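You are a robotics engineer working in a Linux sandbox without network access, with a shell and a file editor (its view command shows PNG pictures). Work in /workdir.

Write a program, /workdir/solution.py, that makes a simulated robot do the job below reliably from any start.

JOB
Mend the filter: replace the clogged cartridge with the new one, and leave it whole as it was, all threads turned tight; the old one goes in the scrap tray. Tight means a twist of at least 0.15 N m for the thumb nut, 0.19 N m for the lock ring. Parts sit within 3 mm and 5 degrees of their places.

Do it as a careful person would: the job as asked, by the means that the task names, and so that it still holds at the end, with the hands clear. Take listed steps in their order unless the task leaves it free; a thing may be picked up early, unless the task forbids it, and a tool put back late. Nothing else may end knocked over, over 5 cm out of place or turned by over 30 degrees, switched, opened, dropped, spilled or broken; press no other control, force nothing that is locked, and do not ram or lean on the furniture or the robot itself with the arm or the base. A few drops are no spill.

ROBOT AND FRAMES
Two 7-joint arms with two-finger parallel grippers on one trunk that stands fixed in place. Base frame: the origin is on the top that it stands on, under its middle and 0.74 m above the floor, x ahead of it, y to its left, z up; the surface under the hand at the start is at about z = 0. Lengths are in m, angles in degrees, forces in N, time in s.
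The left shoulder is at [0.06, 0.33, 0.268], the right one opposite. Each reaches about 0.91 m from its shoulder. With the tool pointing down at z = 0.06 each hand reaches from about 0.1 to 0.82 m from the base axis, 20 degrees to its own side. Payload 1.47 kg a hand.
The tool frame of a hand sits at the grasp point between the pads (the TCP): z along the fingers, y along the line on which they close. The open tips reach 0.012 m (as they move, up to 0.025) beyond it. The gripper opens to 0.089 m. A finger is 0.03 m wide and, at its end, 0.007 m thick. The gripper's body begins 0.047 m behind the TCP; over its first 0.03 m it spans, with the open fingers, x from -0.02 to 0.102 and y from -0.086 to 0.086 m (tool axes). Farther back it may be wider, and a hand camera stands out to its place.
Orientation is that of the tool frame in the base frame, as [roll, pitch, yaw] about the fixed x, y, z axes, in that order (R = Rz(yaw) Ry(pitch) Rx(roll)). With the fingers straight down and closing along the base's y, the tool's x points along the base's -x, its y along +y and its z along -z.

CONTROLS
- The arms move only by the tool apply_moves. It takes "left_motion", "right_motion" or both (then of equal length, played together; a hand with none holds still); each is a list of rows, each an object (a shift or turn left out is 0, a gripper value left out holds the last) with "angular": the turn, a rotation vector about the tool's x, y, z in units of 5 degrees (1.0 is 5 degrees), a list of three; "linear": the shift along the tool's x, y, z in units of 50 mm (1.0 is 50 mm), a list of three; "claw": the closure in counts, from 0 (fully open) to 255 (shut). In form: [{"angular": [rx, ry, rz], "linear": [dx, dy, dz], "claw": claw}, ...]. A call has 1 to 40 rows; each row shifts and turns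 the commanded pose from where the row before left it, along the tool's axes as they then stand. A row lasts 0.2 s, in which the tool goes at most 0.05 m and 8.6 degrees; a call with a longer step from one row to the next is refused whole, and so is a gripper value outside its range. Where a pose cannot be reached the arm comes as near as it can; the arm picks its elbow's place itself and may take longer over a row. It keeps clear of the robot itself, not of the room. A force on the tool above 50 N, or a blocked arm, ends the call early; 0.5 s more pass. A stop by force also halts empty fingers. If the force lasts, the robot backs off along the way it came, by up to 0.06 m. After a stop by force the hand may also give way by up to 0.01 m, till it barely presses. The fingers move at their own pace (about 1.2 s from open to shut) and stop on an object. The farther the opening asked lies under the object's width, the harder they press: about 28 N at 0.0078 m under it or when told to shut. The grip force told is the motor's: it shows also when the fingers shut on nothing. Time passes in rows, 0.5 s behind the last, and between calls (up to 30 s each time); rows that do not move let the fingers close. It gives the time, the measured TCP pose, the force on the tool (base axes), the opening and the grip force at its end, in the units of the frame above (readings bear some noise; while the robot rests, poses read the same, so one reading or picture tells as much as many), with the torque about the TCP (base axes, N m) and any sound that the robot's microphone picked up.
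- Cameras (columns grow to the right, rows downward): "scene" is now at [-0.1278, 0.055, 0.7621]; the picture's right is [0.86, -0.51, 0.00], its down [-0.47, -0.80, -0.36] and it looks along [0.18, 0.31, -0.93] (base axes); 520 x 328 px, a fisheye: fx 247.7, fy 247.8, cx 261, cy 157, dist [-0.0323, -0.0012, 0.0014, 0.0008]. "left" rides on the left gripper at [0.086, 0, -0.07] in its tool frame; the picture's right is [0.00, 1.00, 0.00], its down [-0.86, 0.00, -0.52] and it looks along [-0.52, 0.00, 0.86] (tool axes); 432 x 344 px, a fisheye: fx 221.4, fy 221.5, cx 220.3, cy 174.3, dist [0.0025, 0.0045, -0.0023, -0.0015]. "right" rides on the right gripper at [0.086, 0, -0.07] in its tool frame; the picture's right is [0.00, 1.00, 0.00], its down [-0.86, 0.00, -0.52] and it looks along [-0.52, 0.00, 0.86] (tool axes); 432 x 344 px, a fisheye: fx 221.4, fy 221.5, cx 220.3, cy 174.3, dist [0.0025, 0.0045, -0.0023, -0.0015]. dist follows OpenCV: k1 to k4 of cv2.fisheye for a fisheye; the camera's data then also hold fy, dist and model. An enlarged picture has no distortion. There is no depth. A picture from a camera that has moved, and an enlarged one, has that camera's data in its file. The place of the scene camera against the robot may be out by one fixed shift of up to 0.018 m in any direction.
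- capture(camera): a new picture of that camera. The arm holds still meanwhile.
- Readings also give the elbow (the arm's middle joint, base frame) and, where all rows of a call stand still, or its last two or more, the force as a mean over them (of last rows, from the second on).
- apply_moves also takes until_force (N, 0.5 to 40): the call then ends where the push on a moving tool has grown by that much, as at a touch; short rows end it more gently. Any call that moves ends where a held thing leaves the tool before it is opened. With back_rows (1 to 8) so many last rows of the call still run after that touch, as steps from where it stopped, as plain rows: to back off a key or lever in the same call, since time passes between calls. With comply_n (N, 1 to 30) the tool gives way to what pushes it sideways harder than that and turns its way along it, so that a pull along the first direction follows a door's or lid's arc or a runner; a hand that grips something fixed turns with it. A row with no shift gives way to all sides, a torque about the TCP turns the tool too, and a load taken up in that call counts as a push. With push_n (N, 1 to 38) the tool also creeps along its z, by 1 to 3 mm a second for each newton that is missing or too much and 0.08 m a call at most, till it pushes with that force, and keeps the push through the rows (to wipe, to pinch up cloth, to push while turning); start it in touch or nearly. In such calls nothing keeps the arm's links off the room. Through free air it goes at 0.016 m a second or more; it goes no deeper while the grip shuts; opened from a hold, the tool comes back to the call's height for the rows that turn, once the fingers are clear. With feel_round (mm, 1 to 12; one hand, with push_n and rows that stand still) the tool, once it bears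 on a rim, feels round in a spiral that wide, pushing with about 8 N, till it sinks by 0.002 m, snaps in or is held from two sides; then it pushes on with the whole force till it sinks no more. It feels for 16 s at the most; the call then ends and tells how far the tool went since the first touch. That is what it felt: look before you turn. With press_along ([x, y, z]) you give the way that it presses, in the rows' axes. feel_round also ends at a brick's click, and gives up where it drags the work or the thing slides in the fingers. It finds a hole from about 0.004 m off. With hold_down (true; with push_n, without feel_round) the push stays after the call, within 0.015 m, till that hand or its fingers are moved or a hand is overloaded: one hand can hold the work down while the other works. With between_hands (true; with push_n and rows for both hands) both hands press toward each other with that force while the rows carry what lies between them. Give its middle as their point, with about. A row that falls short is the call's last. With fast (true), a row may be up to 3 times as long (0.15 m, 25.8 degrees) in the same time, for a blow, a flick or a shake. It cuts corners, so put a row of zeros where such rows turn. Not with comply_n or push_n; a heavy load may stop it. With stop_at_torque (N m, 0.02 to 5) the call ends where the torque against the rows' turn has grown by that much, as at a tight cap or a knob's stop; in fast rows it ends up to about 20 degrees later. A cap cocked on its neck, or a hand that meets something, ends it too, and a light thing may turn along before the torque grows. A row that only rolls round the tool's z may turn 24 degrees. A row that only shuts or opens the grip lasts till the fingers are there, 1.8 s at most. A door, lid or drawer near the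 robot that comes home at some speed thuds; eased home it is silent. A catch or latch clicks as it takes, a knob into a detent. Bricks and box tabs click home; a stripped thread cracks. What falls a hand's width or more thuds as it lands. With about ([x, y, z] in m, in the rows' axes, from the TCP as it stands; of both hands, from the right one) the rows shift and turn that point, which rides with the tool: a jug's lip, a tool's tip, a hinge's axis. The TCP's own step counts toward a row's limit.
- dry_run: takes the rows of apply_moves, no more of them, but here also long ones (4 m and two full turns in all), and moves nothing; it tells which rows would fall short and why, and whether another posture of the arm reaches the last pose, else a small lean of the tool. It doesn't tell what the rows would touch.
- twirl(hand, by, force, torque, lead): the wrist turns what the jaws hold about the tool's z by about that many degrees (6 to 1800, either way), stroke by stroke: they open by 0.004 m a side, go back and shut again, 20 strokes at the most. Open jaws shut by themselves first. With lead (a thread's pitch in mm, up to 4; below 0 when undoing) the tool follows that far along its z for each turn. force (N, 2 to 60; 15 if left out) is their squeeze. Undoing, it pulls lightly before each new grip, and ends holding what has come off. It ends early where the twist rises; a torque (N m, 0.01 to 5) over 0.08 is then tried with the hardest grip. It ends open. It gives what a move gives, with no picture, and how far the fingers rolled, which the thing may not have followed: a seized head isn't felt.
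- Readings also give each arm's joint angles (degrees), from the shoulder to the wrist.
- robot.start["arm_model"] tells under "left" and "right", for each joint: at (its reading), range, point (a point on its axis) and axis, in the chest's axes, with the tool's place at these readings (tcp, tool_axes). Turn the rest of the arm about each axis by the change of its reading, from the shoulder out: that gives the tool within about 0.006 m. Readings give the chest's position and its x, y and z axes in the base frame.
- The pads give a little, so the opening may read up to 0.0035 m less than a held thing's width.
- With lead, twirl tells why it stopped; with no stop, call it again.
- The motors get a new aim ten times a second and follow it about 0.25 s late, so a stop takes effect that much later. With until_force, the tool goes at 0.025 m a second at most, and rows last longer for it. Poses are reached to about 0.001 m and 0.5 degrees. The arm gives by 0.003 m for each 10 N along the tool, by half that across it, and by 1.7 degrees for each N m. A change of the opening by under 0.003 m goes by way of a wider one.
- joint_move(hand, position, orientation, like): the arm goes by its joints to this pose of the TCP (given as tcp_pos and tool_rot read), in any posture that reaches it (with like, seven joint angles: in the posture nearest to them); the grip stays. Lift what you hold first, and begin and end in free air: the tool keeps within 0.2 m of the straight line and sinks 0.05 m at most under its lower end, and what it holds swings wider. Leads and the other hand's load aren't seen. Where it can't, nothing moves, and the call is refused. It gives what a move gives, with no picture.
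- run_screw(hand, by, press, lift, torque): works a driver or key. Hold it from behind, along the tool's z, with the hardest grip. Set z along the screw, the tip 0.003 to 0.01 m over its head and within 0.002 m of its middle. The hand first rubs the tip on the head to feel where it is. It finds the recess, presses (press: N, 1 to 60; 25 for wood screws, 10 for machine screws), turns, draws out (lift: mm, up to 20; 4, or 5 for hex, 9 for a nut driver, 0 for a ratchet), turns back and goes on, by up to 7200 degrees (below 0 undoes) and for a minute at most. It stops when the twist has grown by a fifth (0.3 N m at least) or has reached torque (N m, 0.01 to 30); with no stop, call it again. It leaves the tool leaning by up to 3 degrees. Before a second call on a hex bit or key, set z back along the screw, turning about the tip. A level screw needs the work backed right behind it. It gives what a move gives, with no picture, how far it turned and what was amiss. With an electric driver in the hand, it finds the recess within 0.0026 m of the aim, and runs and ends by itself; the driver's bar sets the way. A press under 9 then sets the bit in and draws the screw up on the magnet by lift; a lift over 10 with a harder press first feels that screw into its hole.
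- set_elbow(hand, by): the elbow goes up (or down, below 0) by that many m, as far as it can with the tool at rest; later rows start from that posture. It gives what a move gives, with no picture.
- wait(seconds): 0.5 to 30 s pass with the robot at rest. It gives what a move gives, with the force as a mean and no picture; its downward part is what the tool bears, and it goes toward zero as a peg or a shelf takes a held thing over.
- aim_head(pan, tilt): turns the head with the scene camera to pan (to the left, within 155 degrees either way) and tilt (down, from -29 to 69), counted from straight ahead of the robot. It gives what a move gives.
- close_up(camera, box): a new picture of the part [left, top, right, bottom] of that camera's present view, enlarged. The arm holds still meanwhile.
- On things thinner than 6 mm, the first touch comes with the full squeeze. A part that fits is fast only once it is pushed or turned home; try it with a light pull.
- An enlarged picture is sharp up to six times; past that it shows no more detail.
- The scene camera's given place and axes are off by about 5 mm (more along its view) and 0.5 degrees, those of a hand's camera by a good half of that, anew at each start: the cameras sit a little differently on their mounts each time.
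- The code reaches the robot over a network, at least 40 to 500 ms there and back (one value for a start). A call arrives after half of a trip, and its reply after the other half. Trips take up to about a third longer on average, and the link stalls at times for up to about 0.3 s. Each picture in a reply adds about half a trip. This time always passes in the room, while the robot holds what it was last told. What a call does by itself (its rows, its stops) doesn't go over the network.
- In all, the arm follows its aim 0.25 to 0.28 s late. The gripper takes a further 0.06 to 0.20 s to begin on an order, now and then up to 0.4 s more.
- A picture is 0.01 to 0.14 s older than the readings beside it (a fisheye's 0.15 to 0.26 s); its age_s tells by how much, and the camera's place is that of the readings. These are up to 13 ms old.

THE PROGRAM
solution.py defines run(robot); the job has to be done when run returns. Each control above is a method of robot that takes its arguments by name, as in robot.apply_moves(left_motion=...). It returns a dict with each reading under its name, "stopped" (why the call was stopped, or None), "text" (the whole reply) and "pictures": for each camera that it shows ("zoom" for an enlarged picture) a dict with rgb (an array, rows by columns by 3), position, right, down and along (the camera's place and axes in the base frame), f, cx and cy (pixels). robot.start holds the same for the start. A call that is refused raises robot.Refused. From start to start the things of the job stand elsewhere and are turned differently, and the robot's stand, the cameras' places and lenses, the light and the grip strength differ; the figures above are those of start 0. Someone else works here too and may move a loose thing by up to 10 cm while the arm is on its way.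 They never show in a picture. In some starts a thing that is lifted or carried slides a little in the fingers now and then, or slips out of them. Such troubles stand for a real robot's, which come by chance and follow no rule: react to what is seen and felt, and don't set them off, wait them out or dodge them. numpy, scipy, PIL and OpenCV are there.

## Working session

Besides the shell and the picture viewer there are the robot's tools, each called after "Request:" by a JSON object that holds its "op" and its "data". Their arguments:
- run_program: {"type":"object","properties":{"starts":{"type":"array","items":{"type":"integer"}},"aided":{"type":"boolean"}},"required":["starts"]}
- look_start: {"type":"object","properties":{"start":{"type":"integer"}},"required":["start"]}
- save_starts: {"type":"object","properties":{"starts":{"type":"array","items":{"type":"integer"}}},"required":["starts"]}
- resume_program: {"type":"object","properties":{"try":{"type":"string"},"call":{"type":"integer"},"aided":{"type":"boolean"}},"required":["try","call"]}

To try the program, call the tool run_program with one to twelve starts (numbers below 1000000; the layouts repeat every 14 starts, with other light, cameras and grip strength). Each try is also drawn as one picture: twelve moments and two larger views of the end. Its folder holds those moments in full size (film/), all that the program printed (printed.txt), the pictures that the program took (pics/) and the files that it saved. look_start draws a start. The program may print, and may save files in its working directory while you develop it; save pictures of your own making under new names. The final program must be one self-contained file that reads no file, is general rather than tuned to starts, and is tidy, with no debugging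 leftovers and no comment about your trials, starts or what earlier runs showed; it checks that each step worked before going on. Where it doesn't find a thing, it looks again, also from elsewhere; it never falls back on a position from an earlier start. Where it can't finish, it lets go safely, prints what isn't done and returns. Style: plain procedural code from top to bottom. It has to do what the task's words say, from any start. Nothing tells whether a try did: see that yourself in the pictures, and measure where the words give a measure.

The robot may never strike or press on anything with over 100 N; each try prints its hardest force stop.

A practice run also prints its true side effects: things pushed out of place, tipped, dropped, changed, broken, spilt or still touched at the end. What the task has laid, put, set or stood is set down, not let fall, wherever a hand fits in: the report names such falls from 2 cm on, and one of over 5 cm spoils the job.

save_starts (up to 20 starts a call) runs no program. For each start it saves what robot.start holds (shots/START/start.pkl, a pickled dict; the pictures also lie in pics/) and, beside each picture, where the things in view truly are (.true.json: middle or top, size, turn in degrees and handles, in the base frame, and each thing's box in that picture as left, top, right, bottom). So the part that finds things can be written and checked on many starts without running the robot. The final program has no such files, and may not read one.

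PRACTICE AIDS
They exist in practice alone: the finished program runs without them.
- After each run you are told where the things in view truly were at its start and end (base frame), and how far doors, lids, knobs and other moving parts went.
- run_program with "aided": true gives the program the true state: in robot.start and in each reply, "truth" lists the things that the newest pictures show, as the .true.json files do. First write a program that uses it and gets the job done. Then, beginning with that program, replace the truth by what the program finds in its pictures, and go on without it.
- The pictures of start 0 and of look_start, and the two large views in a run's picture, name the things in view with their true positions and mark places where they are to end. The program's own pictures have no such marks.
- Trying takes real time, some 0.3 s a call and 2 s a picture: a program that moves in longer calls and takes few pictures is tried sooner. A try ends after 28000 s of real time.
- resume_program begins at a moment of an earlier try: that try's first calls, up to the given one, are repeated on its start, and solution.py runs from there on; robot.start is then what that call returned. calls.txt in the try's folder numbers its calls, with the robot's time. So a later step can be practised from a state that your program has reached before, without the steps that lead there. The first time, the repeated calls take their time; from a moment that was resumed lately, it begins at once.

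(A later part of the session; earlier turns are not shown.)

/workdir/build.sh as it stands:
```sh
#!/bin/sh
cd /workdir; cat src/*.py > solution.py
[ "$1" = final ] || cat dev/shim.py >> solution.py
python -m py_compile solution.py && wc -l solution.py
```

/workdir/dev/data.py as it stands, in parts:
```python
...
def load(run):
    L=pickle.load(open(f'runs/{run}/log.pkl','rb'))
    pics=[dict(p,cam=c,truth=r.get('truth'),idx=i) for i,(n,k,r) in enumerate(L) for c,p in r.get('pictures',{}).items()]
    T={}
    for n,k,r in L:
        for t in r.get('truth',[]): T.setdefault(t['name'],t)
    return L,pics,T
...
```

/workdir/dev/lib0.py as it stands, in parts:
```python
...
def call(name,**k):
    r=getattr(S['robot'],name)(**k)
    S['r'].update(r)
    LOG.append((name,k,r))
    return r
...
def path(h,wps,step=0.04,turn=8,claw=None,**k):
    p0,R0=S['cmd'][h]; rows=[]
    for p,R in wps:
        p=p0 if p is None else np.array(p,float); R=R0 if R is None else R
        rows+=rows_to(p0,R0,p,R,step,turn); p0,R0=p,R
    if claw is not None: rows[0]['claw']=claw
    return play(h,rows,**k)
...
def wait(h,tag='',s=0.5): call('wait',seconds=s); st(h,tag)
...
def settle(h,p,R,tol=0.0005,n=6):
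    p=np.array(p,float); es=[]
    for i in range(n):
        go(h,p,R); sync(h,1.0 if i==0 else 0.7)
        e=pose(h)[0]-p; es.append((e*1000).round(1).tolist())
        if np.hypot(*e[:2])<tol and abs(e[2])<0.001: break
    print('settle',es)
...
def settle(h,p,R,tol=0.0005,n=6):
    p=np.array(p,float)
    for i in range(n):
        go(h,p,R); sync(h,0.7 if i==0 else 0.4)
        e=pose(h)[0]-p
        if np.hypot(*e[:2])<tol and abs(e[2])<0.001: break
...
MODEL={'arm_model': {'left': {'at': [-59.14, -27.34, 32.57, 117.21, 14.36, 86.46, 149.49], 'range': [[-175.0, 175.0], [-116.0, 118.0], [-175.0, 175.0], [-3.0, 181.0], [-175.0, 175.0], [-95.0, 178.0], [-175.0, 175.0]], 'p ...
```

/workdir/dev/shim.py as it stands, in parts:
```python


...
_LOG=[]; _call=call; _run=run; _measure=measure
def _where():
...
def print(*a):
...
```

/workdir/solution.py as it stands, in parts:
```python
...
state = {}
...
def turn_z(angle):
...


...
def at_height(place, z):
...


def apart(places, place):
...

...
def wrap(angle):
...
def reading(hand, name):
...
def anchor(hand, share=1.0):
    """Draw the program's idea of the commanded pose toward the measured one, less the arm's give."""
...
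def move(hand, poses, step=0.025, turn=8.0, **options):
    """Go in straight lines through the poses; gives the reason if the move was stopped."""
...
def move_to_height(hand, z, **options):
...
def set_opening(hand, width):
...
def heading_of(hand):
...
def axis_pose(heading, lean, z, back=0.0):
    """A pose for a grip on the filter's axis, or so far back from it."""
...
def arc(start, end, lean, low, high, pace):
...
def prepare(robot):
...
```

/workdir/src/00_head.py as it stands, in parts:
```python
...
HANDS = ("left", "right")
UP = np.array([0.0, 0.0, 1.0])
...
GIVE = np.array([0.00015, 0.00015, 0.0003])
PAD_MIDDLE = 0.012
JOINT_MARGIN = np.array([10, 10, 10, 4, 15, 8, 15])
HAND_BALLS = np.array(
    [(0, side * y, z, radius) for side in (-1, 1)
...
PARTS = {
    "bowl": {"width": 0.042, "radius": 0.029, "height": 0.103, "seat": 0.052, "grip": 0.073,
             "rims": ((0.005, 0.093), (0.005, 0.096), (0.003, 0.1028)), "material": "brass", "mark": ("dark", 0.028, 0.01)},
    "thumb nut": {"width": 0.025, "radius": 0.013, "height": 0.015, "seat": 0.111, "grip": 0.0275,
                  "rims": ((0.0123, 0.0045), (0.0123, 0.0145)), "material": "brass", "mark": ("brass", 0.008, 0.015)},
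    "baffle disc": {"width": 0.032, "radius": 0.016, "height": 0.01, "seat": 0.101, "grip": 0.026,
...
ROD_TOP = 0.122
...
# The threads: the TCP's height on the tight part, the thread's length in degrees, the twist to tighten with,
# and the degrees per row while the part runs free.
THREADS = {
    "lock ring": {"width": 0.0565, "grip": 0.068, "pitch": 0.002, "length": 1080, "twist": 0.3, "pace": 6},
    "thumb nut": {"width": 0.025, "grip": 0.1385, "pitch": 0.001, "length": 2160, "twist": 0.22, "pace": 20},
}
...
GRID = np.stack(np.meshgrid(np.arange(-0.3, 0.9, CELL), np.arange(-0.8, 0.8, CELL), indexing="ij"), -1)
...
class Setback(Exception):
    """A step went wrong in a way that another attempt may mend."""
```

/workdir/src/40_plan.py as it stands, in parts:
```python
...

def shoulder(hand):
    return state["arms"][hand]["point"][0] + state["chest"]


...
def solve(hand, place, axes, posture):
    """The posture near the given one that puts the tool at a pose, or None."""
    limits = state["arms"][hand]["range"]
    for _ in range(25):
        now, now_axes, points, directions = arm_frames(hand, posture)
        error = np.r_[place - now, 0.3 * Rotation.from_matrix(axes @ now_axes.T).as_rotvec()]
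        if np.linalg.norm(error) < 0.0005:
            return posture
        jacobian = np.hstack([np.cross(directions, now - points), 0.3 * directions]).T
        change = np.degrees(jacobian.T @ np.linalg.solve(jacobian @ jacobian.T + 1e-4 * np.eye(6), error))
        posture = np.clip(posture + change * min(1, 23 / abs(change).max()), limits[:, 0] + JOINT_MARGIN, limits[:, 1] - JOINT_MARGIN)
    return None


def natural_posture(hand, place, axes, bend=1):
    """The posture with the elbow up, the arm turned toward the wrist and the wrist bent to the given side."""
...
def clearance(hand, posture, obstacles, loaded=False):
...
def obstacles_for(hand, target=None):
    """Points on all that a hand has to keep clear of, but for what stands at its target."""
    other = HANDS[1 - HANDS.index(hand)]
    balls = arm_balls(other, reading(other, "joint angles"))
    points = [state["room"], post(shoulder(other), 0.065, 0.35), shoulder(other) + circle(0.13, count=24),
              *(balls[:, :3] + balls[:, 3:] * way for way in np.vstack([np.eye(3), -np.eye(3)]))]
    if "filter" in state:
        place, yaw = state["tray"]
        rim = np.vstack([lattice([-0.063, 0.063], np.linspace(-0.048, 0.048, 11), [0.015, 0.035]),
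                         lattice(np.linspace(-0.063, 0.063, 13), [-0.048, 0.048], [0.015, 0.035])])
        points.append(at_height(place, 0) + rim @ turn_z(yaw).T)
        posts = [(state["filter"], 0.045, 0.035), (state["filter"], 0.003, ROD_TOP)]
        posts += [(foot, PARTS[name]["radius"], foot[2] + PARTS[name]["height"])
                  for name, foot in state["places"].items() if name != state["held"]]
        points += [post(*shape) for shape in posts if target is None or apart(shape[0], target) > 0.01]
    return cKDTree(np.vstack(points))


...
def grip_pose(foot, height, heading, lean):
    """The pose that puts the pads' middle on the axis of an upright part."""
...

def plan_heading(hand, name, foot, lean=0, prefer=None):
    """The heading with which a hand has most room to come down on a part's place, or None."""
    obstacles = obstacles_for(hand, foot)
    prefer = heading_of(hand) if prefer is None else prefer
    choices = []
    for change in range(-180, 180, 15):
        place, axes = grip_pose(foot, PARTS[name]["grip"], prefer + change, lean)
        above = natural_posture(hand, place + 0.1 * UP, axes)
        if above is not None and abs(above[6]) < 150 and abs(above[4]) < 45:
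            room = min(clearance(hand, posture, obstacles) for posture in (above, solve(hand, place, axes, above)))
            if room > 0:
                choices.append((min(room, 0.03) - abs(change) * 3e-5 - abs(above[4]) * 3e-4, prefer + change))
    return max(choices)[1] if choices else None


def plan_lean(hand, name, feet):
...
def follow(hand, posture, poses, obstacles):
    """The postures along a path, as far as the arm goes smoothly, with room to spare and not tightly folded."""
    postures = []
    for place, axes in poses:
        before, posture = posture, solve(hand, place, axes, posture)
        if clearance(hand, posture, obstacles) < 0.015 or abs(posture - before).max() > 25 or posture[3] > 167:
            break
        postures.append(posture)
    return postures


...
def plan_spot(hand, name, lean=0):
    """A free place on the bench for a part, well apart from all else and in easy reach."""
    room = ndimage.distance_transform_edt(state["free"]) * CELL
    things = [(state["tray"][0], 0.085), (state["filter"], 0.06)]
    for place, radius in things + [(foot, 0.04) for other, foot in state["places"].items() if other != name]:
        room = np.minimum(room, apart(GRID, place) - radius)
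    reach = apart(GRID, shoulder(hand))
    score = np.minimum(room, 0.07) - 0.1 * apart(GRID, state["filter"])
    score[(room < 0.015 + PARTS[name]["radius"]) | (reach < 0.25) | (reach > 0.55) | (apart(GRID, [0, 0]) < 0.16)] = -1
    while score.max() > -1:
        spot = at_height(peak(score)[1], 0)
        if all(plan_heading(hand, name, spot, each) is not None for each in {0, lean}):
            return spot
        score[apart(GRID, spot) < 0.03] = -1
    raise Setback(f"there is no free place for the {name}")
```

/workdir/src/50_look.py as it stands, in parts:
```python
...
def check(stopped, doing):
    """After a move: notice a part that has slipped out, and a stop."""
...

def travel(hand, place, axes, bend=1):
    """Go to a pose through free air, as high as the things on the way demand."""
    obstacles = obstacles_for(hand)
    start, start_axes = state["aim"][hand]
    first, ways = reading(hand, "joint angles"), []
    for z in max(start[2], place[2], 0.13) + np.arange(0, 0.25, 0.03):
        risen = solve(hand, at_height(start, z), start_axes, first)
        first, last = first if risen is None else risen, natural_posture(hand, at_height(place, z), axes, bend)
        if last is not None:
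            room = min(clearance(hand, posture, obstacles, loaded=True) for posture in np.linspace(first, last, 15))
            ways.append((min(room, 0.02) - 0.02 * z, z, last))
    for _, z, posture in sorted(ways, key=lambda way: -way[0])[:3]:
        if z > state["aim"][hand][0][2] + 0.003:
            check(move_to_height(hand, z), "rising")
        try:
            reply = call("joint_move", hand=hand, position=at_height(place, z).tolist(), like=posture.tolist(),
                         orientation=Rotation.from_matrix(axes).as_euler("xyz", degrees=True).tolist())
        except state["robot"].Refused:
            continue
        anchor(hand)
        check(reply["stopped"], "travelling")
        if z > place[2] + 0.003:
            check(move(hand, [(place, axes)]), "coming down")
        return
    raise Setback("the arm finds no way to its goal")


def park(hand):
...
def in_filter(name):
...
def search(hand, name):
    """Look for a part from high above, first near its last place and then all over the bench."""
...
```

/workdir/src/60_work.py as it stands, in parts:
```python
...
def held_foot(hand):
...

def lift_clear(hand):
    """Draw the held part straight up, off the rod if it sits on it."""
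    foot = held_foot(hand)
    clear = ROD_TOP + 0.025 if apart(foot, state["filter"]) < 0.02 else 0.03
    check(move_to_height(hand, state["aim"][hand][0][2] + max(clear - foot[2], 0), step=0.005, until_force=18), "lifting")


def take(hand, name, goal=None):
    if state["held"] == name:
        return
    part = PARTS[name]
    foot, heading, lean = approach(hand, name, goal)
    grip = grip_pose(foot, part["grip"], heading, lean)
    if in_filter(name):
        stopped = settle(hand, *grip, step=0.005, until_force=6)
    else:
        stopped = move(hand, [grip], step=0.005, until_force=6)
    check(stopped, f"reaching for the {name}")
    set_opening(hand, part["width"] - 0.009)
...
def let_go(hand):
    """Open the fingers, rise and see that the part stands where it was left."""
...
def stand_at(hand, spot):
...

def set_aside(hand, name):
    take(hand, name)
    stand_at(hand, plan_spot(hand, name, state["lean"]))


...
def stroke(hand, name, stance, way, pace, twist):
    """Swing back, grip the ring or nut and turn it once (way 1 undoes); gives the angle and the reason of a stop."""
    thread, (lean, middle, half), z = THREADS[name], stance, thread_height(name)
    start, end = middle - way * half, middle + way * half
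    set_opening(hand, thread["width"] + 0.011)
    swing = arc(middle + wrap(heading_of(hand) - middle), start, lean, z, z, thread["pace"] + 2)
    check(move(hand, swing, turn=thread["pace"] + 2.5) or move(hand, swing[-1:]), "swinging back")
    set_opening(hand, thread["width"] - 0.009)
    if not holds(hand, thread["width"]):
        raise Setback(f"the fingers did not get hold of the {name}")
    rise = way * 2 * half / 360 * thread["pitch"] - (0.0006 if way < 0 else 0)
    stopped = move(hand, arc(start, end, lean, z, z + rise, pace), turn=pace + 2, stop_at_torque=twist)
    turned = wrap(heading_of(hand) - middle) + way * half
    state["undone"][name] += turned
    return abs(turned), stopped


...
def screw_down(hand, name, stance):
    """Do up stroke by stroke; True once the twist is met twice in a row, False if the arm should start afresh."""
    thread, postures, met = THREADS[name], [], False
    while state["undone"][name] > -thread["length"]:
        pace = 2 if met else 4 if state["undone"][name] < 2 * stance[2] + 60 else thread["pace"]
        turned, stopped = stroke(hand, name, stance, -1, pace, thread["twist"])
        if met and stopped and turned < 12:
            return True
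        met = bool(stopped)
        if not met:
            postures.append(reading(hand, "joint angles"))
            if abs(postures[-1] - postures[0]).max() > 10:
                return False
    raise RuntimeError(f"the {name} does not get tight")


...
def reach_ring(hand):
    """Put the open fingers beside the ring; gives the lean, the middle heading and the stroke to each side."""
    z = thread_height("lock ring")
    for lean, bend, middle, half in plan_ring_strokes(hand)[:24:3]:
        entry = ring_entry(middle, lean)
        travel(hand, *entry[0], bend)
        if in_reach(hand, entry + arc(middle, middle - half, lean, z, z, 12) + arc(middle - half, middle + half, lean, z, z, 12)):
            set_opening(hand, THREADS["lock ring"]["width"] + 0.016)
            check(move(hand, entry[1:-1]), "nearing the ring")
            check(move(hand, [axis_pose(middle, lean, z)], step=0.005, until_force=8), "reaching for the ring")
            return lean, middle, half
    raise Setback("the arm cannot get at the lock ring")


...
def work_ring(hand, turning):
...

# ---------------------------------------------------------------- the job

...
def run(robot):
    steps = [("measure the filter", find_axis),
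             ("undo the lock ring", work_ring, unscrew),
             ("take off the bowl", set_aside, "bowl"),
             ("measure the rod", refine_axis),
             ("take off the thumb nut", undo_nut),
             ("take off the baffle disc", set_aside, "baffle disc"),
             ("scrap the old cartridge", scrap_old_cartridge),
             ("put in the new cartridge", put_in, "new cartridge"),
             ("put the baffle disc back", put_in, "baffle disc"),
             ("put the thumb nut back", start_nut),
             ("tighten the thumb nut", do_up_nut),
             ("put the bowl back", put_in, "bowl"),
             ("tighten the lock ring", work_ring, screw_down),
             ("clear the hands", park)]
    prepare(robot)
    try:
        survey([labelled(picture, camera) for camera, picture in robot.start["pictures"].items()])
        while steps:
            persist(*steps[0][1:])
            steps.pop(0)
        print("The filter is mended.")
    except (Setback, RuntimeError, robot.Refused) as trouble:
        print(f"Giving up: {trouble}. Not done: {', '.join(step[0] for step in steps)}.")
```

```bash
cd /workdir && python - <<'EOF'
import pickle,numpy as np
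for run in ['017_start6','017_start8']:
    L=pickle.load(open(f'runs/{run}/log.pkl','rb')); c=0; print(run); m=0
    for i,(n,k,r) in enumerate(L):
        c+=n not in('note','start')
        if 'stop_at_torque' in k and 'do_up_nut' in k['where'] or 'start_nut' in k['where'] and ('press' in k['where'] or 'move_to' in k['where']):
            t=[t for t in r['truth'] if t['name']=='thumb nut'][0]; m+=1
            if m<9 or 15<m<26: print(c,round(r['t']),r['left_tcp_pos'][2],r['left_wrist_torque'][2],r['left_gripper_force'],r['left_gripper_width'],t['yaw'],t['foot_top_z'],t['tilt'],(r['stopped'] or '')[:60])
L=pickle.load(open(f'runs/012_start2/log.pkl','rb'))
print([ (r['left_wrist_torque'],r['text'][-250:]) for n,k,r in L if n=='twirl'][-1])
EOF
sed -n 445,450p runs/017_start6/calls.txt | cut -c1-200
```

```text
017_start6
367 601 0.1307 0.02 0.0 0.0478 22.0 [0.0, 0.015] 0 
375 610 0.0591 0.01 22.7 0.0249 22.0 [0.031, 0.046] 1 
376 611 0.1809 -0.04 23.2 0.0249 22.0 [0.153, 0.168] 1 
383 619 0.1451 0.02 22.5 0.0249 15.0 [0.117, 0.132] 0 stopped in row 5 (left hand): the force on the tool changed 
384 620 0.145 -0.02 22.9 0.0249 15.0 [0.117, 0.132] 0 
389 628 0.1448 0.0 22.8 0.0249 -139.0 [0.116, 0.132] 0 
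394 636 0.1431 0.01 23.7 0.0246 66.0 [0.116, 0.131] 0 
399 646 0.143 0.01 27.7 0.0248 -88.0 [0.116, 0.131] 0 
439 713 0.14 -0.01 24.2 0.0247 115.0 [0.112, 0.127] 0 
444 722 0.139 0.01 27.8 0.0247 -39.0 [0.112, 0.127] 0 
449 731 0.1394 -0.02 22.8 0.0248 167.0 [0.111, 0.126] 0 
454 746 0.1382 0.04 27.2 0.0243 12.0 [0.111, 0.126] 0 
459 761 0.1385 0.21 22.2 0.0247 -4.0 [0.111, 0.126] 0 
464 776 0.1385 0.15 22.0 0.0248 -6.0 [0.111, 0.126] 0 
469 791 0.1363 0.09 26.8 0.0244 -8.0 [0.111, 0.126] 0 
474 806 0.1385 0.12 27.1 0.0244 -10.0 [0.111, 0.126] 0 
479 821 0.137 0.12 21.9 0.0246 -12.0 [0.111, 0.126] 0 
484 835 0.1385 0.14 23.5 0.0249 -13.0 [0.111, 0.126] 0 
017_start8
359 563 0.0574 0.03 22.3 0.0245 69.0 [0.029, 0.045] 1 
360 565 0.1813 -0.02 22.3 0.0245 69.0 [0.153, 0.169] 1 
363 569 0.145 -0.02 22.1 0.0245 67.0 [0.117, 0.132] 0 stopped in row 5 (left hand): the force on the tool changed 
364 571 0.145 -0.03 22.3 0.0245 67.0 [0.117, 0.132] 0 
369 579 0.1434 0.03 27.3 0.0246 -88.0 [0.117, 0.132] 0 
374 586 0.1437 0.01 23.1 0.0246 118.0 [0.116, 0.131] 0 
379 596 0.143 0.03 27.6 0.0247 -36.0 [0.116, 0.131] 0 
384 604 0.1428 -0.03 23.5 0.0248 170.0 [0.115, 0.13] 0 
424 672 0.1399 0.01 27.7 0.025 15.0 [0.112, 0.127] 0 
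429 680 0.1385 -0.01 22.9 0.0249 -140.0 [0.111, 0.126] 0 
434 695 0.1385 0.01 27.6 0.0248 66.0 [0.111, 0.126] 0 
439 709 0.1388 0.17 23.3 0.025 34.0 [0.111, 0.126] 0 
444 724 0.1386 0.22 28.1 0.0246 30.0 [0.111, 0.126] 0 
449 739 0.1385 0.26 27.6 0.0247 28.0 [0.111, 0.126] 0 
454 754 0.1383 0.22 27.4 0.0248 26.0 [0.111, 0.126] 0 
459 769 0.1386 0.23 27.9 0.0243 24.0 [0.111, 0.126] 0 
464 784 0.1368 0.22 27.8 0.0244 23.0 [0.111, 0.126] 0 
469 799 0.1381 0.15 27.6 0.0246 22.0 [0.111, 0.126] 0 
([-0.03, -0.01, 0.0], '[-0.0889, -0.4856, 0.472]\nchest position: [-0.0, 0.0001, 0.268]\nchest axes: [[1.0, 0.0, 0.0], [0.0, 1.0, 0.0], [0.0, 0.0, 1.0]]\nhead pan, tilt: [56.3, 40.9]\nfingers rolled: 864.0\nstrokes: 7\nstopped: the twist at the wrist rose to the torque asked for')
445 723.8 s apply_moves
446 726.2 s apply_moves
447 727.0 s apply_moves
448 728.3 s apply_moves
449 730.7 s apply_moves
450 732.2 s apply_moves
```

```bash
cd /workdir && cat > dev/resume_head.py <<'EOF'


def _resume(robot, F):
    import types
    st=dict(MODEL,**robot.start); st.update(robot.wait(seconds=0.5))
    prepare(types.SimpleNamespace(start=st)); state['robot']=robot; state['hand']='left'; state['filter']=np.array(F)
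def _truth(name): return [t for t in state['readings']['truth'] if t['name']==name and 'centre' in t][0]
EOF
grep '^MODEL' dev/lib0.py >> dev/resume_head.py
cat > dev/e11.py <<'EOF'
def run(robot):
    _resume(robot,[0.2386,0.059,0]); h='left'; z=0.138
    def rep():
        T=np.mean([call('wait',seconds=0.5)['left_wrist_torque'][2] for _ in range(3)])
        print(f"{heading_of(h):.0f}:{_truth('thumb nut')['yaw']:.0f}:{T:.3f}",end=' ')
    set_opening(h,0.036); move(h,arc(-134,20.3,0,z,z,20),turn=22); settle(h,*axis_pose(20.3,0,z)); set_opening(h,0)
    print(reading(h,'gripper_force')); rep()
    for a in np.arange(17,-45,-3): move(h,[axis_pose(a,0,z)],turn=2); rep()
    set_opening(h,0.036); print(); rep()
    r=call('twirl',hand=h,by=60,lead=1,force=60,torque=0.2); print(r['text'][-100:]); rep()
    r=call('twirl',hand=h,by=60,lead=1,force=60,torque=0.3); print(r['text'][-100:]); rep()
    set_opening(h,0); a0=heading_of(h); print()
    for a in a0+np.arange(2,50,3): move(h,[axis_pose(a,0,z)],turn=2); rep()
EOF
cat src/*.py dev/resume_head.py dev/e11.py > solution.py
```

```text
(no output)
```

Request:
{"op": "resume_program", "data": {"try": "017_start6", "call": 454, "aided": true}}

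```text
start 6: the program ran to its end; ended at 959 s after 173 calls; force stops 0; side effects: filter nut is still touched; picture: runs/018_start6/film.png
truly, at the start (base frame, m): cartridge middle [0.134, 0.082, 0.022], turned -13.0 degrees; baffle disc middle [0.238, 0.059, 0.106], turned -135.0 degrees; filter bowl middle [0.238, 0.059, 0.104], turned -135.0 degrees; thumb nut middle [0.238, 0.059, 0.118], turned -135.0 degrees; lock ring middle [0.238, 0.059, 0.053], turned -135.0 degrees; clogged cartridge middle [0.238, 0.059, 0.079], turned -135.0 degrees; scrap tray top [0.214, 0.282, 0.004], turned 171.0 degrees; filter leaflet middle [0.489, -0.013, 0.133], turned -148.0 degrees; scrap tray middle [0.214, 0.282, 0.018], turned 171.0 degrees
truly, at the end (base frame, m): cartridge middle [0.239, 0.059, 0.079], turned -13.0 degrees; baffle disc middle [0.239, 0.059, 0.106], turned -133.0 degrees; filter bowl middle [0.163, -0.049, 0.052], turned -137.0 degrees; thumb nut middle [0.238, 0.059, 0.119], turned 67.0 degrees; lock ring middle [0.163, -0.05, 0.009], turned -93.0 degrees; clogged cartridge middle [0.222, 0.279, 0.026], turned 31.0 degrees; scrap tray top [0.214, 0.282, 0.004], turned 171.0 degrees; scrap tray middle [0.214, 0.282, 0.018], turned 171.0 degrees; filter leaflet middle [0.489, -0.013, 0.133], turned -148.0 degrees; round locating stop middle [-0.071, -0.226, 0.014], turned -135.0 degrees
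27.7
20:13:-0.010 17:9:0.043 14:7:0.053 11:4:0.040 8:2:0.077 5:0:0.080 2:-1:0.123 -1:-1:0.063 -4:-1:0.090 -7:-2:0.087 -10:-2:0.060 -13:-2:0.117 -16:-3:0.110 -19:-4:0.133 -22:-5:0.087 -26:-5:0.087 -28:-5:0.113 -31:-5:0.067 -34:-6:0.053 -37:-6:0.100 -40:-6:0.110 -43:-6:0.047 
-43:-6:-0.010 1, 62.0]
fingers rolled: 1.0
strokes: 2
stopped: the twist at the wrist rose to the torque asked for
-44:-6:-0.017 0.0], [0.0, 1.0, 0.0], [0.0, 0.0, 1.0]]
head pan, tilt: [52.1, 62.0]
fingers rolled: 60.0
strokes: 1
256:-7:0.003 
197:-9:0.153 234:-4:-0.060 252:14:0.000 262:24:-0.020 268:30:0.010 -88:35:-0.003 -84:39:-0.007 -81:42:-0.020 -78:45:-0.023 -74:48:-0.027 -72:51:-0.033 -69:54:0.013 -66:57:-0.017 -63:60:0.010 -60:63:-0.010 -57:66:0.000
```

```bash
cd /workdir && cat > dev/e11.py <<'EOF'
def run(robot):
    _resume(robot,[0.2386,0.059,0]); h='left'; z=0.138
    def st(a,T,d=-32,pace=1,z=0.138):
        set_opening(h,0.036); move(h,[axis_pose(a,0,z)]); move(h,[axis_pose(a,0,z)]); set_opening(h,0); w=reading(h,'gripper_width')
        s=move(h,[axis_pose(a+d,0,z)],turn=pace,stop_at_torque=T)
        print(f"T{T} from {a:.0f} w{w*1000:.1f} {'STOP' if s else 'slip'} {wrap(heading_of(h)-a):.0f} nut {_truth('thumb nut')['yaw']:.0f} {reading(h,'wrist_torque')[2]}",end=' | ')
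        return wrap(heading_of(h))
    set_opening(h,0.036); move(h,arc(-134,20.3,0,z,z,20),turn=22); a=20
    for T in (0.05,0.07,0.09,0.11,0.13,0.15,0.17,0.19,0.21): a=st(a,T)
    print()
    for a in range(0,26,5): st(a,0.17)
    print()
    for T in (0.17,0.19,0.21,0.23): st(0,T,-60,4)
    print()
    for T in (0.17,0.19,0.21,0.23): st(0,T,-60,4,0.136)
    print()
    for T in (0.06,0.09,0.12,0.15,0.18): st(0,T,30,1)
EOF
cat src/*.py dev/resume_head.py dev/e11.py > solution.py
```

```text
(no output)
```

Request:
{"op": "resume_program", "data": {"try": "017_start6", "call": 454, "aided": true}}

```text
start 6: the program ran to its end; ended at 913 s after 143 calls; force stops 0; side effects: filter nut is still touched; picture: runs/019_start6/film.png
truly, at the start (base frame, m): cartridge middle [0.134, 0.082, 0.022], turned -13.0 degrees; baffle disc middle [0.238, 0.059, 0.106], turned -135.0 degrees; filter bowl middle [0.238, 0.059, 0.104], turned -135.0 degrees; thumb nut middle [0.238, 0.059, 0.118], turned -135.0 degrees; lock ring middle [0.238, 0.059, 0.053], turned -135.0 degrees; clogged cartridge middle [0.238, 0.059, 0.079], turned -135.0 degrees; scrap tray top [0.214, 0.282, 0.004], turned 171.0 degrees; filter leaflet middle [0.489, -0.013, 0.133], turned -148.0 degrees; scrap tray middle [0.214, 0.282, 0.018], turned 171.0 degrees
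truly, at the end (base frame, m): cartridge middle [0.239, 0.059, 0.079], turned -13.0 degrees; baffle disc middle [0.239, 0.059, 0.106], turned -133.0 degrees; filter bowl middle [0.163, -0.049, 0.052], turned -137.0 degrees; thumb nut middle [0.238, 0.059, 0.118], turned 33.0 degrees; lock ring middle [0.163, -0.05, 0.009], turned -93.0 degrees; clogged cartridge middle [0.222, 0.279, 0.026], turned 31.0 degrees; scrap tray top [0.214, 0.282, 0.004], turned 171.0 degrees; scrap tray middle [0.214, 0.282, 0.018], turned 171.0 degrees; filter leaflet middle [0.489, -0.013, 0.133], turned -148.0 degrees; round locating stop middle [-0.071, -0.226, 0.014], turned -135.0 degrees
T0.05 from 20 w24.9 STOP -0 nut 12 -0.07 | T0.07 from 20 w24.7 STOP -0 nut 12 -0.08 | T0.09 from 19 w24.8 STOP -1 nut 12 -0.07 | T0.11 from 19 w24.7 STOP -1 nut 11 -0.07 | T0.13 from 18 w24.8 STOP -1 nut 10 -0.01 | T0.15 from 17 w24.7 STOP -2 nut 8 -0.02 | T0.17 from 15 w24.8 STOP -3 nut 6 -0.02 | T0.19 from 12 w24.7 STOP -2 nut 4 -0.06 | T0.21 from 10 w25.0 STOP -2 nut 2 -0.07 | 
T0.17 from 0 w24.6 STOP -6 nut 2 -0.09 | T0.17 from 5 w24.7 STOP -1 nut 1 -0.1 | T0.17 from 10 w24.6 STOP -1 nut 1 -0.14 | T0.17 from 15 w24.8 STOP -3 nut 1 -0.01 | T0.17 from 20 w24.6 STOP -10 nut 0 -0.09 | T0.17 from 25 w24.9 STOP -1 nut 0 -0.07 | 
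T0.17 from 0 w24.8 STOP -1 nut 0 -0.14 | T0.19 from 0 w25.0 STOP -8 nut 0 -0.14 | T0.21 from 0 w24.9 STOP -8 nut 1 -0.14 | T0.23 from 0 w24.6 STOP -9 nut 1 -0.16 | 
T0.17 from 0 w24.8 STOP -1 nut 3 -0.09 | T0.19 from 0 w24.6 STOP -2 nut 5 -0.17 | T0.21 from 0 w24.8 STOP -6 nut 3 -0.17 | T0.23 from 0 w24.7 STOP -8 nut 2 -0.03 | 
T0.06 from 0 w24.8 STOP 0 nut 2 0.06 | T0.09 from 0 w25.0 STOP 0 nut 2 0.08 | T0.12 from 0 w24.9 STOP 0 nut 3 0.06 | T0.15 from 0 w24.8 STOP 1 nut 4 0.12 | T0.18 from 0 w25.0 slip 30 nut 33 -0.03 |
```

```bash
cd /workdir && python - <<'EOF'
def sub(f,*pairs):
    s=open(f).read()
    for a,b in pairs:
        assert s.count(a)==1,(f,a,s.count(a)); s=s.replace(a,b)
    open(f,'w').write(s)
open('dev/ed.py','w').write('''def sub(f,*pairs):
    f='/workdir/src/'+f; s=open(f).read()
    for a,b in pairs:
        assert s.count(a)==1,(f,a,s.count(a)); s=s.replace(a,b)
    open(f,'w').write(s)
def fn(f,name,text):
    import re
    f='/workdir/src/'+f; s=open(f).read(); a=s.index('def '+name+'(')
    m=re.search(r'\\n\\n\\n(def |# ---|class )',s[a:]); b=a+m.start() if m else len(s)-1
    s=s[:a]+text.strip('\\n')+s[b:] if text else s[:a-3]+s[b:]
    open(f,'w').write(s)
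''')
EOF
python - <<'EOF'
import sys; sys.path.insert(0,'/workdir/dev')
from ed import *
sub('00_head.py',("JOINT_MARGIN = np.array([10, 10, 10, 4, 15, 8, 15])\n",""),
 ('"twist": 0.3, "pace": 6}','"twist": 0.3, "nip": 12, "pace": 6}'),('"twist": 0.22, "pace": 20}','"twist": 0.18, "nip": 45, "pace": 20}'),
 ("# and the degrees per row","# the angle of the last firm turn after that twist is met, and the degrees per row"))
sub('40_plan.py',("limits[:, 0] + JOINT_MARGIN, limits[:, 1] - JOINT_MARGIN","limits[:, 0] + 4, limits[:, 1] - 4"),
 ("or posture[3] > 167:","or (abs(posture) > EASY_RANGE).any():"),
 ("(reach > 0.55) | (apart(GRID, [0, 0]) < 0.16)] = -1","(reach > 0.55)] = -1\n    score[(apart(GRID, [0, 0]) < 0.16) | (apart(GRID, shoulder(other_than(hand))) < 0.27)] = -1"),
 ("    other = HANDS[1 - HANDS.index(hand)]\n","    other = other_than(hand)\n"),
 ("def shoulder(hand):","def other_than(hand):\n    return HANDS[1 - HANDS.index(hand)]\n\n\ndef shoulder(hand):"))
sub('00_head.py',("PAD_MIDDLE = 0.012\n","PAD_MIDDLE = 0.012\nEASY_RANGE = np.array([160, 60, 160, 167, 160, 100, 161])\n"))
fn('40_plan.py','plan_heading','''
def plan_heading(hand, name, foot, lean=0, prefer=None):
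    """The heading with which a hand has most room to come down on a part's place, or None."""
    obstacles = obstacles_for(hand, foot)
    prefer = heading_of(hand) if prefer is None else prefer
    choices = []
    for change in range(-180, 180, 15):
        place, axes = grip_pose(foot, PARTS[name]["grip"], prefer + change, lean)
        above = natural_posture(hand, place + 0.1 * UP, axes)
        if above is not None and abs(above[6]) < 135 and abs(above[4]) < 40:
            room = min(clearance(hand, solve(hand, place + rise * UP, axes, above), obstacles) for rise in (0, 0.05, 0.1, 0.2))
            if room > 0:
                choices.append((min(room, 0.03) - abs(change) * 3e-5 - abs(above[4]) * 3e-4, prefer + change))
    return max(choices)[1] if choices else None
''')
fn('50_look.py','travel','''
def travel(hand, place, axes, bend=1):
    """Go to a pose through free air, as high as the things on the way demand."""
    obstacles = obstacles_for(hand)
    start, start_axes = state["aim"][hand]
    first, ways = reading(hand, "joint angles"), []
    for z in max(start[2], place[2], 0.13) + np.arange(0, 0.25, 0.02):
        risen = solve(hand, at_height(start, z), start_axes, first)
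        first, last = first if risen is None else risen, natural_posture(hand, at_height(place, z), axes, bend)
        if last is not None:
            room = min(clearance(hand, posture, obstacles, loaded=True) for posture in np.linspace(first, last, 15))
            ways.append((min(room, 0.015) - 0.02 * z, z, last))
    for _, z, posture in sorted(ways, key=lambda way: -way[0])[:6]:
        if z > state["aim"][hand][0][2] + 0.003:
            check(move_to_height(hand, z), "rising")
        try:
            reply = call("joint_move", hand=hand, position=at_height(place, z).tolist(), like=posture.tolist(),
                         orientation=Rotation.from_matrix(axes).as_euler("xyz", degrees=True).tolist())
        except state["robot"].Refused:
            continue
        anchor(hand)
        check(reply["stopped"], "travelling")
        if z > place[2] + 0.003:
            check(move(hand, [(place, axes)]), "coming down")
        return
    raise Setback("the arm finds no way to its goal")
''')
fn('60_work.py','lift_clear','''
def lift_clear(hand):
    """Draw the held part up, off the rod if it sits on it; if it resists, set it back."""
    place, axes = state["aim"][hand]
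    foot = held_foot(hand)
    on_rod = apart(foot, state["filter"]) < 0.02
    stopped = None
    if on_rod and state["held"] == "bowl":
        # The twist rolls the ring, which the flange takes along, out of the mouth of its thread.
        stopped = move(hand, [(place + 0.003 * UP, axes), (place + 0.012 * UP, turn_z(30) @ axes)], 0.002, 2, until_force=20)
    rise = max((ROD_TOP + 0.028 if on_rod else 0.03) - foot[2], 0)
    stopped = stopped or move_to_height(hand, place[2] + rise, step=0.005, until_force=15)
    check(None, "lifting")
    if stopped:
        move_to_height(hand, place[2], step=0.002, until_force=4)
        let_go(hand)
        raise Setback("a part resists being lifted")
''')
sub('60_work.py',('''    set_opening(hand, thread["width"] - 0.009)\n''','''    set_opening(hand, 0)\n'''),
 ("z + rise, pace), turn=pace + 2, stop_at_torque=twist)","z + rise, pace)[1:], turn=pace + 2, stop_at_torque=twist)"),
 ('''        if met and stopped and turned < 12:
''','''        if met and stopped and turned < 20:
            stroke(hand, name, (*stance[:2], min(thread["nip"] / 2, stance[2])), -1, 3, 4 * thread["twist"])
'''),
 ('''        travel(hand, *entry[0], bend)
''','''        try:
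            travel(hand, *entry[0], bend)
        except Setback:
            continue
'''),
 ('''             ("undo the lock ring", work_ring, unscrew),
             ("take off the bowl", set_aside, "bowl"),
''','''             ("take off the lock ring and the bowl", take_off_bowl),
'''),
 ('''# ---------------------------------------------------------------- the job''','''def take_off_bowl(hand):
    if in_filter("bowl"):
        work_ring(hand, unscrew)
    set_aside(hand, "bowl")


# ---------------------------------------------------------------- the job'''),
 ('''    take(hand, name)
    stand_at(hand, plan_spot(hand, name, state["lean"]))
''','''    take(hand, name)
    stand_aside(hand)
'''),
 ('''    stand_at(hand, plan_spot(hand, name, state["lean"]))
    raise''','''    stand_aside(hand)
    raise'''),
 ('''def set_aside(''','''def stand_aside(hand):
    """Set the held part down on free bench; a place where that fails is not tried again."""
    spot = plan_spot(hand, state["held"], state["lean"])
    try:
        stand_at(hand, spot)
    except Setback:
        state["free"][apart(GRID, spot) < 0.02] = False
        raise


def set_aside('''))
EOF
cat >> dev/shim.py <<'EOF'
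_persist=persist; _survey=survey; _prepare=prepare; _N=[0]; _RES=None
def persist(step,*a):
    _N[0]+=1
    if _RES and _N[0]<_RES['n']: return
    import copy
    _LOG.append(('note',{'where':'','state':copy.deepcopy({k:v for k,v in state.items() if k not in('robot','readings')}),'n':_N[0]},{'text':f'STEP {_N[0]} {step.__name__} {[x for x in a if isinstance(x,str)]}'}))
    return _persist(step,*a)
def survey(p):
    if not _RES: _survey(p)
def prepare(robot):
    if not _RES: return _prepare(robot)
    state.update(_RES['state'],robot=robot,readings={}); call('wait',seconds=0.5); robot.start['pictures']={}
EOF
cat > dev/mkresume.py <<'EOF'
import sys,pickle,zlib,base64,os
L=pickle.load(open(f'runs/{sys.argv[1]}/log.pkl','rb')); c=0
for n,k,r in L:
    c+=n not in('note','start') or r.get('text','').startswith('REFUSED')
    if k.get('n')==int(sys.argv[2]):
        os.system('./build.sh'); b=base64.b64encode(zlib.compress(pickle.dumps({'n':k['n'],'state':k['state']})))
        open('solution.py','a').write(f'import zlib as _z,base64 as _b\n_RES=_pk.loads(_z.decompress(_b.b64decode({b!r})))\n'); print('call',c,r['text'],'t',t); break
    t=r.get('t',locals().get('t'))
EOF
./build.sh
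```

```text
1221 solution.py
```

Request:
{"op": "run_program", "data": {"starts": [1,5,8,12], "aided": true}}

```text
start 1: the program ran to its end; ended at 1190 s after 614 calls; force stops 0; side effects: filter bowl is still touched; picture: runs/020_start1/film.png
truly, at the start (base frame, m): cartridge middle [0.205, 0.36, 0.022], turned 71.0 degrees; baffle disc middle [0.277, 0.26, 0.106], turned -90.0 degrees; filter bowl middle [0.277, 0.26, 0.104], turned -90.0 degrees; thumb nut middle [0.277, 0.26, 0.118], turned -90.0 degrees; lock ring middle [0.277, 0.26, 0.053], turned -90.0 degrees; clogged cartridge middle [0.277, 0.26, 0.079], turned -90.0 degrees; scrap tray top [0.148, 0.493, 0.004], turned -103.0 degrees; filter leaflet middle [0.458, 0.377, 0.133], turned -79.0 degrees; round locating stop middle [0.259, -0.16, 0.014], turned -90.0 degrees; spacer sleeve middle [0.329, -0.205, 0.016], turned -90.0 degrees; rest pad middle [0.261, -0.219, 0.006], turned -90.0 degrees
truly, at the end (base frame, m): cartridge middle [0.277, 0.26, 0.079], turned 70.0 degrees; baffle disc middle [0.277, 0.26, 0.106], turned -92.0 degrees; filter bowl middle [0.392, 0.092, 0.052], turned -57.0 degrees; thumb nut middle [0.277, 0.26, 0.118], turned 16.0 degrees; lock ring middle [0.392, 0.092, 0.009], turned 173.0 degrees; clogged cartridge middle [0.149, 0.496, 0.026], turned -60.0 degrees; scrap tray top [0.148, 0.493, 0.004], turned -103.0 degrees; filter leaflet middle [0.458, 0.377, 0.133], turned -79.0 degrees; round locating stop middle [0.259, -0.16, 0.014], turned -90.0 degrees; spacer sleeve middle [0.329, -0.205, 0.016], turned -90.0 degrees; spacer sleeve middle [0.329, -0.265, 0.016], turned -90.0 degrees; rest pad middle [0.261, -0.277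, 0.006], turned -90.0 degrees; rest pad middle [0.261, -0.219, 0.006], turned -90.0 degrees; pine rail blank middle [0.184, -0.203, 0.01], turned -90.0 degrees; jig leaflet middle [0.555, -0.495, 0.133], turned -90.0 degrees
871.0 Trying again: stopped while lowering the bowl: stopped in row 10 (left hand): the force on the tool changed by as much as was asked; the commanded pose now lies on the row's line, as far along as the tool got.
951.9 Trying again: stopped while lowering the bowl: stopped in row 9 (left hand): the force on the tool changed by as much as was asked; the commanded pose now lies on the row's line, as far along as the tool got.
1009.8 Trying again: stopped while lowering the bowl: stopped in row 9 (left hand): the force on the tool changed by as much as was asked; the commanded pose now lies on the row's line, as far along as the tool got.
1096.5 Trying again: the bowl does not go over the rod.
1190.4 Giving up: stopped while lowering the bowl: stopped in row 10 (left hand): the force on the tool changed by as much as was asked; the commanded pose now lies on the row's line, as far along as the tool got. Not done: put the bowl back, tighten the lock ring, clear the hands.

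start 5: the program ran to its end; ended at 1016 s after 534 calls; force stops 0; side effects: filter nut is still touched; picture: runs/020_start5/film.png
truly, at the start (base frame, m): cartridge middle [0.1, 0.19, 0.022], turned -37.0 degrees; baffle disc middle [0.277, 0.16, 0.106], turned -90.0 degrees; filter bowl middle [0.277, 0.16, 0.104], turned -90.0 degrees; thumb nut middle [0.277, 0.16, 0.118], turned -90.0 degrees; lock ring middle [0.277, 0.16, 0.053], turned -90.0 degrees; clogged cartridge middle [0.277, 0.16, 0.079], turned -90.0 degrees; scrap tray top [0.292, 0.319, 0.004], turned 158.0 degrees; filter leaflet middle [0.541, 0.184, 0.133], turned -76.0 degrees; scrap tray middle [0.292, 0.319, 0.018], turned 158.0 degrees
truly, at the end (base frame, m): cartridge middle [0.277, 0.16, 0.079], turned -59.0 degrees; filter bowl middle [0.336, 0.043, 0.052], turned -60.0 degrees; thumb nut middle [0.277, 0.16, 0.119], turned 54.0 degrees; lock ring middle [0.336, 0.044, 0.009], turned -58.0 degrees; clogged cartridge middle [0.3, 0.319, 0.026], turned -90.0 degrees; scrap tray top [0.292, 0.319, 0.004], turned 158.0 degrees; scrap tray middle [0.292, 0.319, 0.018], turned 158.0 degrees; filter leaflet middle [0.541, 0.184, 0.133], turned -76.0 degrees; spacer sleeve middle [0.329, -0.305, 0.016], turned -90.0 degrees; round locating stop middle [0.259, -0.26, 0.014], turned -90.0 degrees; spacer sleeve middle [0.329, -0.365, 0.016], turned -90.0 degrees; rest pad middle [0.261, -0.319, 0.006], turned -90.0 degrees; rest pad middle [0.261, -0.377, 0.006], turned -90.0 degrees; pine rail blank middle [0.184, -0.303, 0.01], turned -90.0 degrees
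638.2 Trying again: the thumb nut slipped out of the fingers.
639.4 Trying again: stopped while travelling: stopped (left hand): the held thing left the tool; the commanded pose is now the measured one.
1015.6 Giving up: the thumb nut does not get tight. Not done: tighten the thumb nut, put the bowl back, tighten the lock ring, clear the hands.

start 8: the program ran to its end; ended at 899 s after 533 calls; force stops 0; side effects: none; picture: runs/020_start8/film.png
truly, at the start (base frame, m): cartridge middle [0.264, 0.229, 0.022], turned 44.0 degrees; baffle disc middle [0.277, 0.11, 0.106], turned -90.0 degrees; filter bowl middle [0.277, 0.11, 0.104], turned -90.0 degrees; thumb nut middle [0.277, 0.11, 0.118], turned -90.0 degrees; lock ring middle [0.277, 0.11, 0.053], turned -90.0 degrees; clogged cartridge middle [0.277, 0.11, 0.079], turned -90.0 degrees; scrap tray top [0.264, 0.379, 0.004], turned -86.0 degrees; filter leaflet middle [0.538, 0.196, 0.133], turned -85.0 degrees; scrap tray middle [0.264, 0.379, 0.018], turned -86.0 degrees
truly, at the end (base frame, m): cartridge middle [0.277, 0.11, 0.079], turned 44.0 degrees; baffle disc middle [0.277, 0.11, 0.106], turned -91.0 degrees; filter bowl middle [0.277, 0.109, 0.104], turned -90.0 degrees; thumb nut middle [0.277, 0.11, 0.118], turned 57.0 degrees; lock ring middle [0.277, 0.11, 0.052], turned -128.0 degrees; clogged cartridge middle [0.268, 0.375, 0.026], turned -29.0 degrees; scrap tray top [0.264, 0.379, 0.004], turned -86.0 degrees; round locating stop middle [0.259, -0.31, 0.014], turned -90.0 degrees; spacer sleeve middle [0.329, -0.355, 0.016], turned -90.0 degrees; scrap tray middle [0.264, 0.379, 0.018], turned -86.0 degrees; rest pad middle [0.261, -0.369, 0.006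], turned -90.0 degrees; spacer sleeve middle [0.329, -0.415, 0.016], turned -90.0 degrees; pine rail blank middle [0.184, -0.353, 0.01], turned -90.0 degrees; rest pad middle [0.261, -0.427, 0.006], turned -90.0 degrees; filter leaflet middle [0.538, 0.196, 0.133], turned -85.0 degrees
899.0 The filter is mended.

start 12: the program ran to its end; ended at 959 s after 573 calls; force stops 0; side effects: none; picture: runs/020_start12/film.png
truly, at the start (base frame, m): cartridge middle [0.256, 0.262, 0.022], turned 41.0 degrees; baffle disc middle [0.238, 0.059, 0.106], turned -135.0 degrees; filter bowl middle [0.238, 0.059, 0.104], turned -135.0 degrees; thumb nut middle [0.238, 0.059, 0.118], turned -135.0 degrees; lock ring middle [0.238, 0.059, 0.053], turned -135.0 degrees; clogged cartridge middle [0.238, 0.059, 0.079], turned -135.0 degrees; scrap tray top [0.402, 0.218, 0.004], turned -130.0 degrees; filter leaflet middle [0.488, -0.014, 0.133], turned -119.0 degrees; scrap tray middle [0.402, 0.218, 0.018], turned -130.0 degrees
truly, at the end (base frame, m): cartridge middle [0.238, 0.059, 0.079], turned 11.0 degrees; baffle disc middle [0.238, 0.059, 0.106], turned -135.0 degrees; filter bowl middle [0.238, 0.058, 0.104], turned -134.0 degrees; thumb nut middle [0.238, 0.059, 0.118], turned 3.0 degrees; lock ring middle [0.238, 0.059, 0.052], turned -159.0 degrees; clogged cartridge middle [0.407, 0.22, 0.026], turned 121.0 degrees; scrap tray top [0.402, 0.218, 0.004], turned -130.0 degrees; scrap tray middle [0.402, 0.218, 0.018], turned -130.0 degrees; filter leaflet middle [0.488, -0.014, 0.133], turned -119.0 degrees
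959.3 The filter is mended.
```

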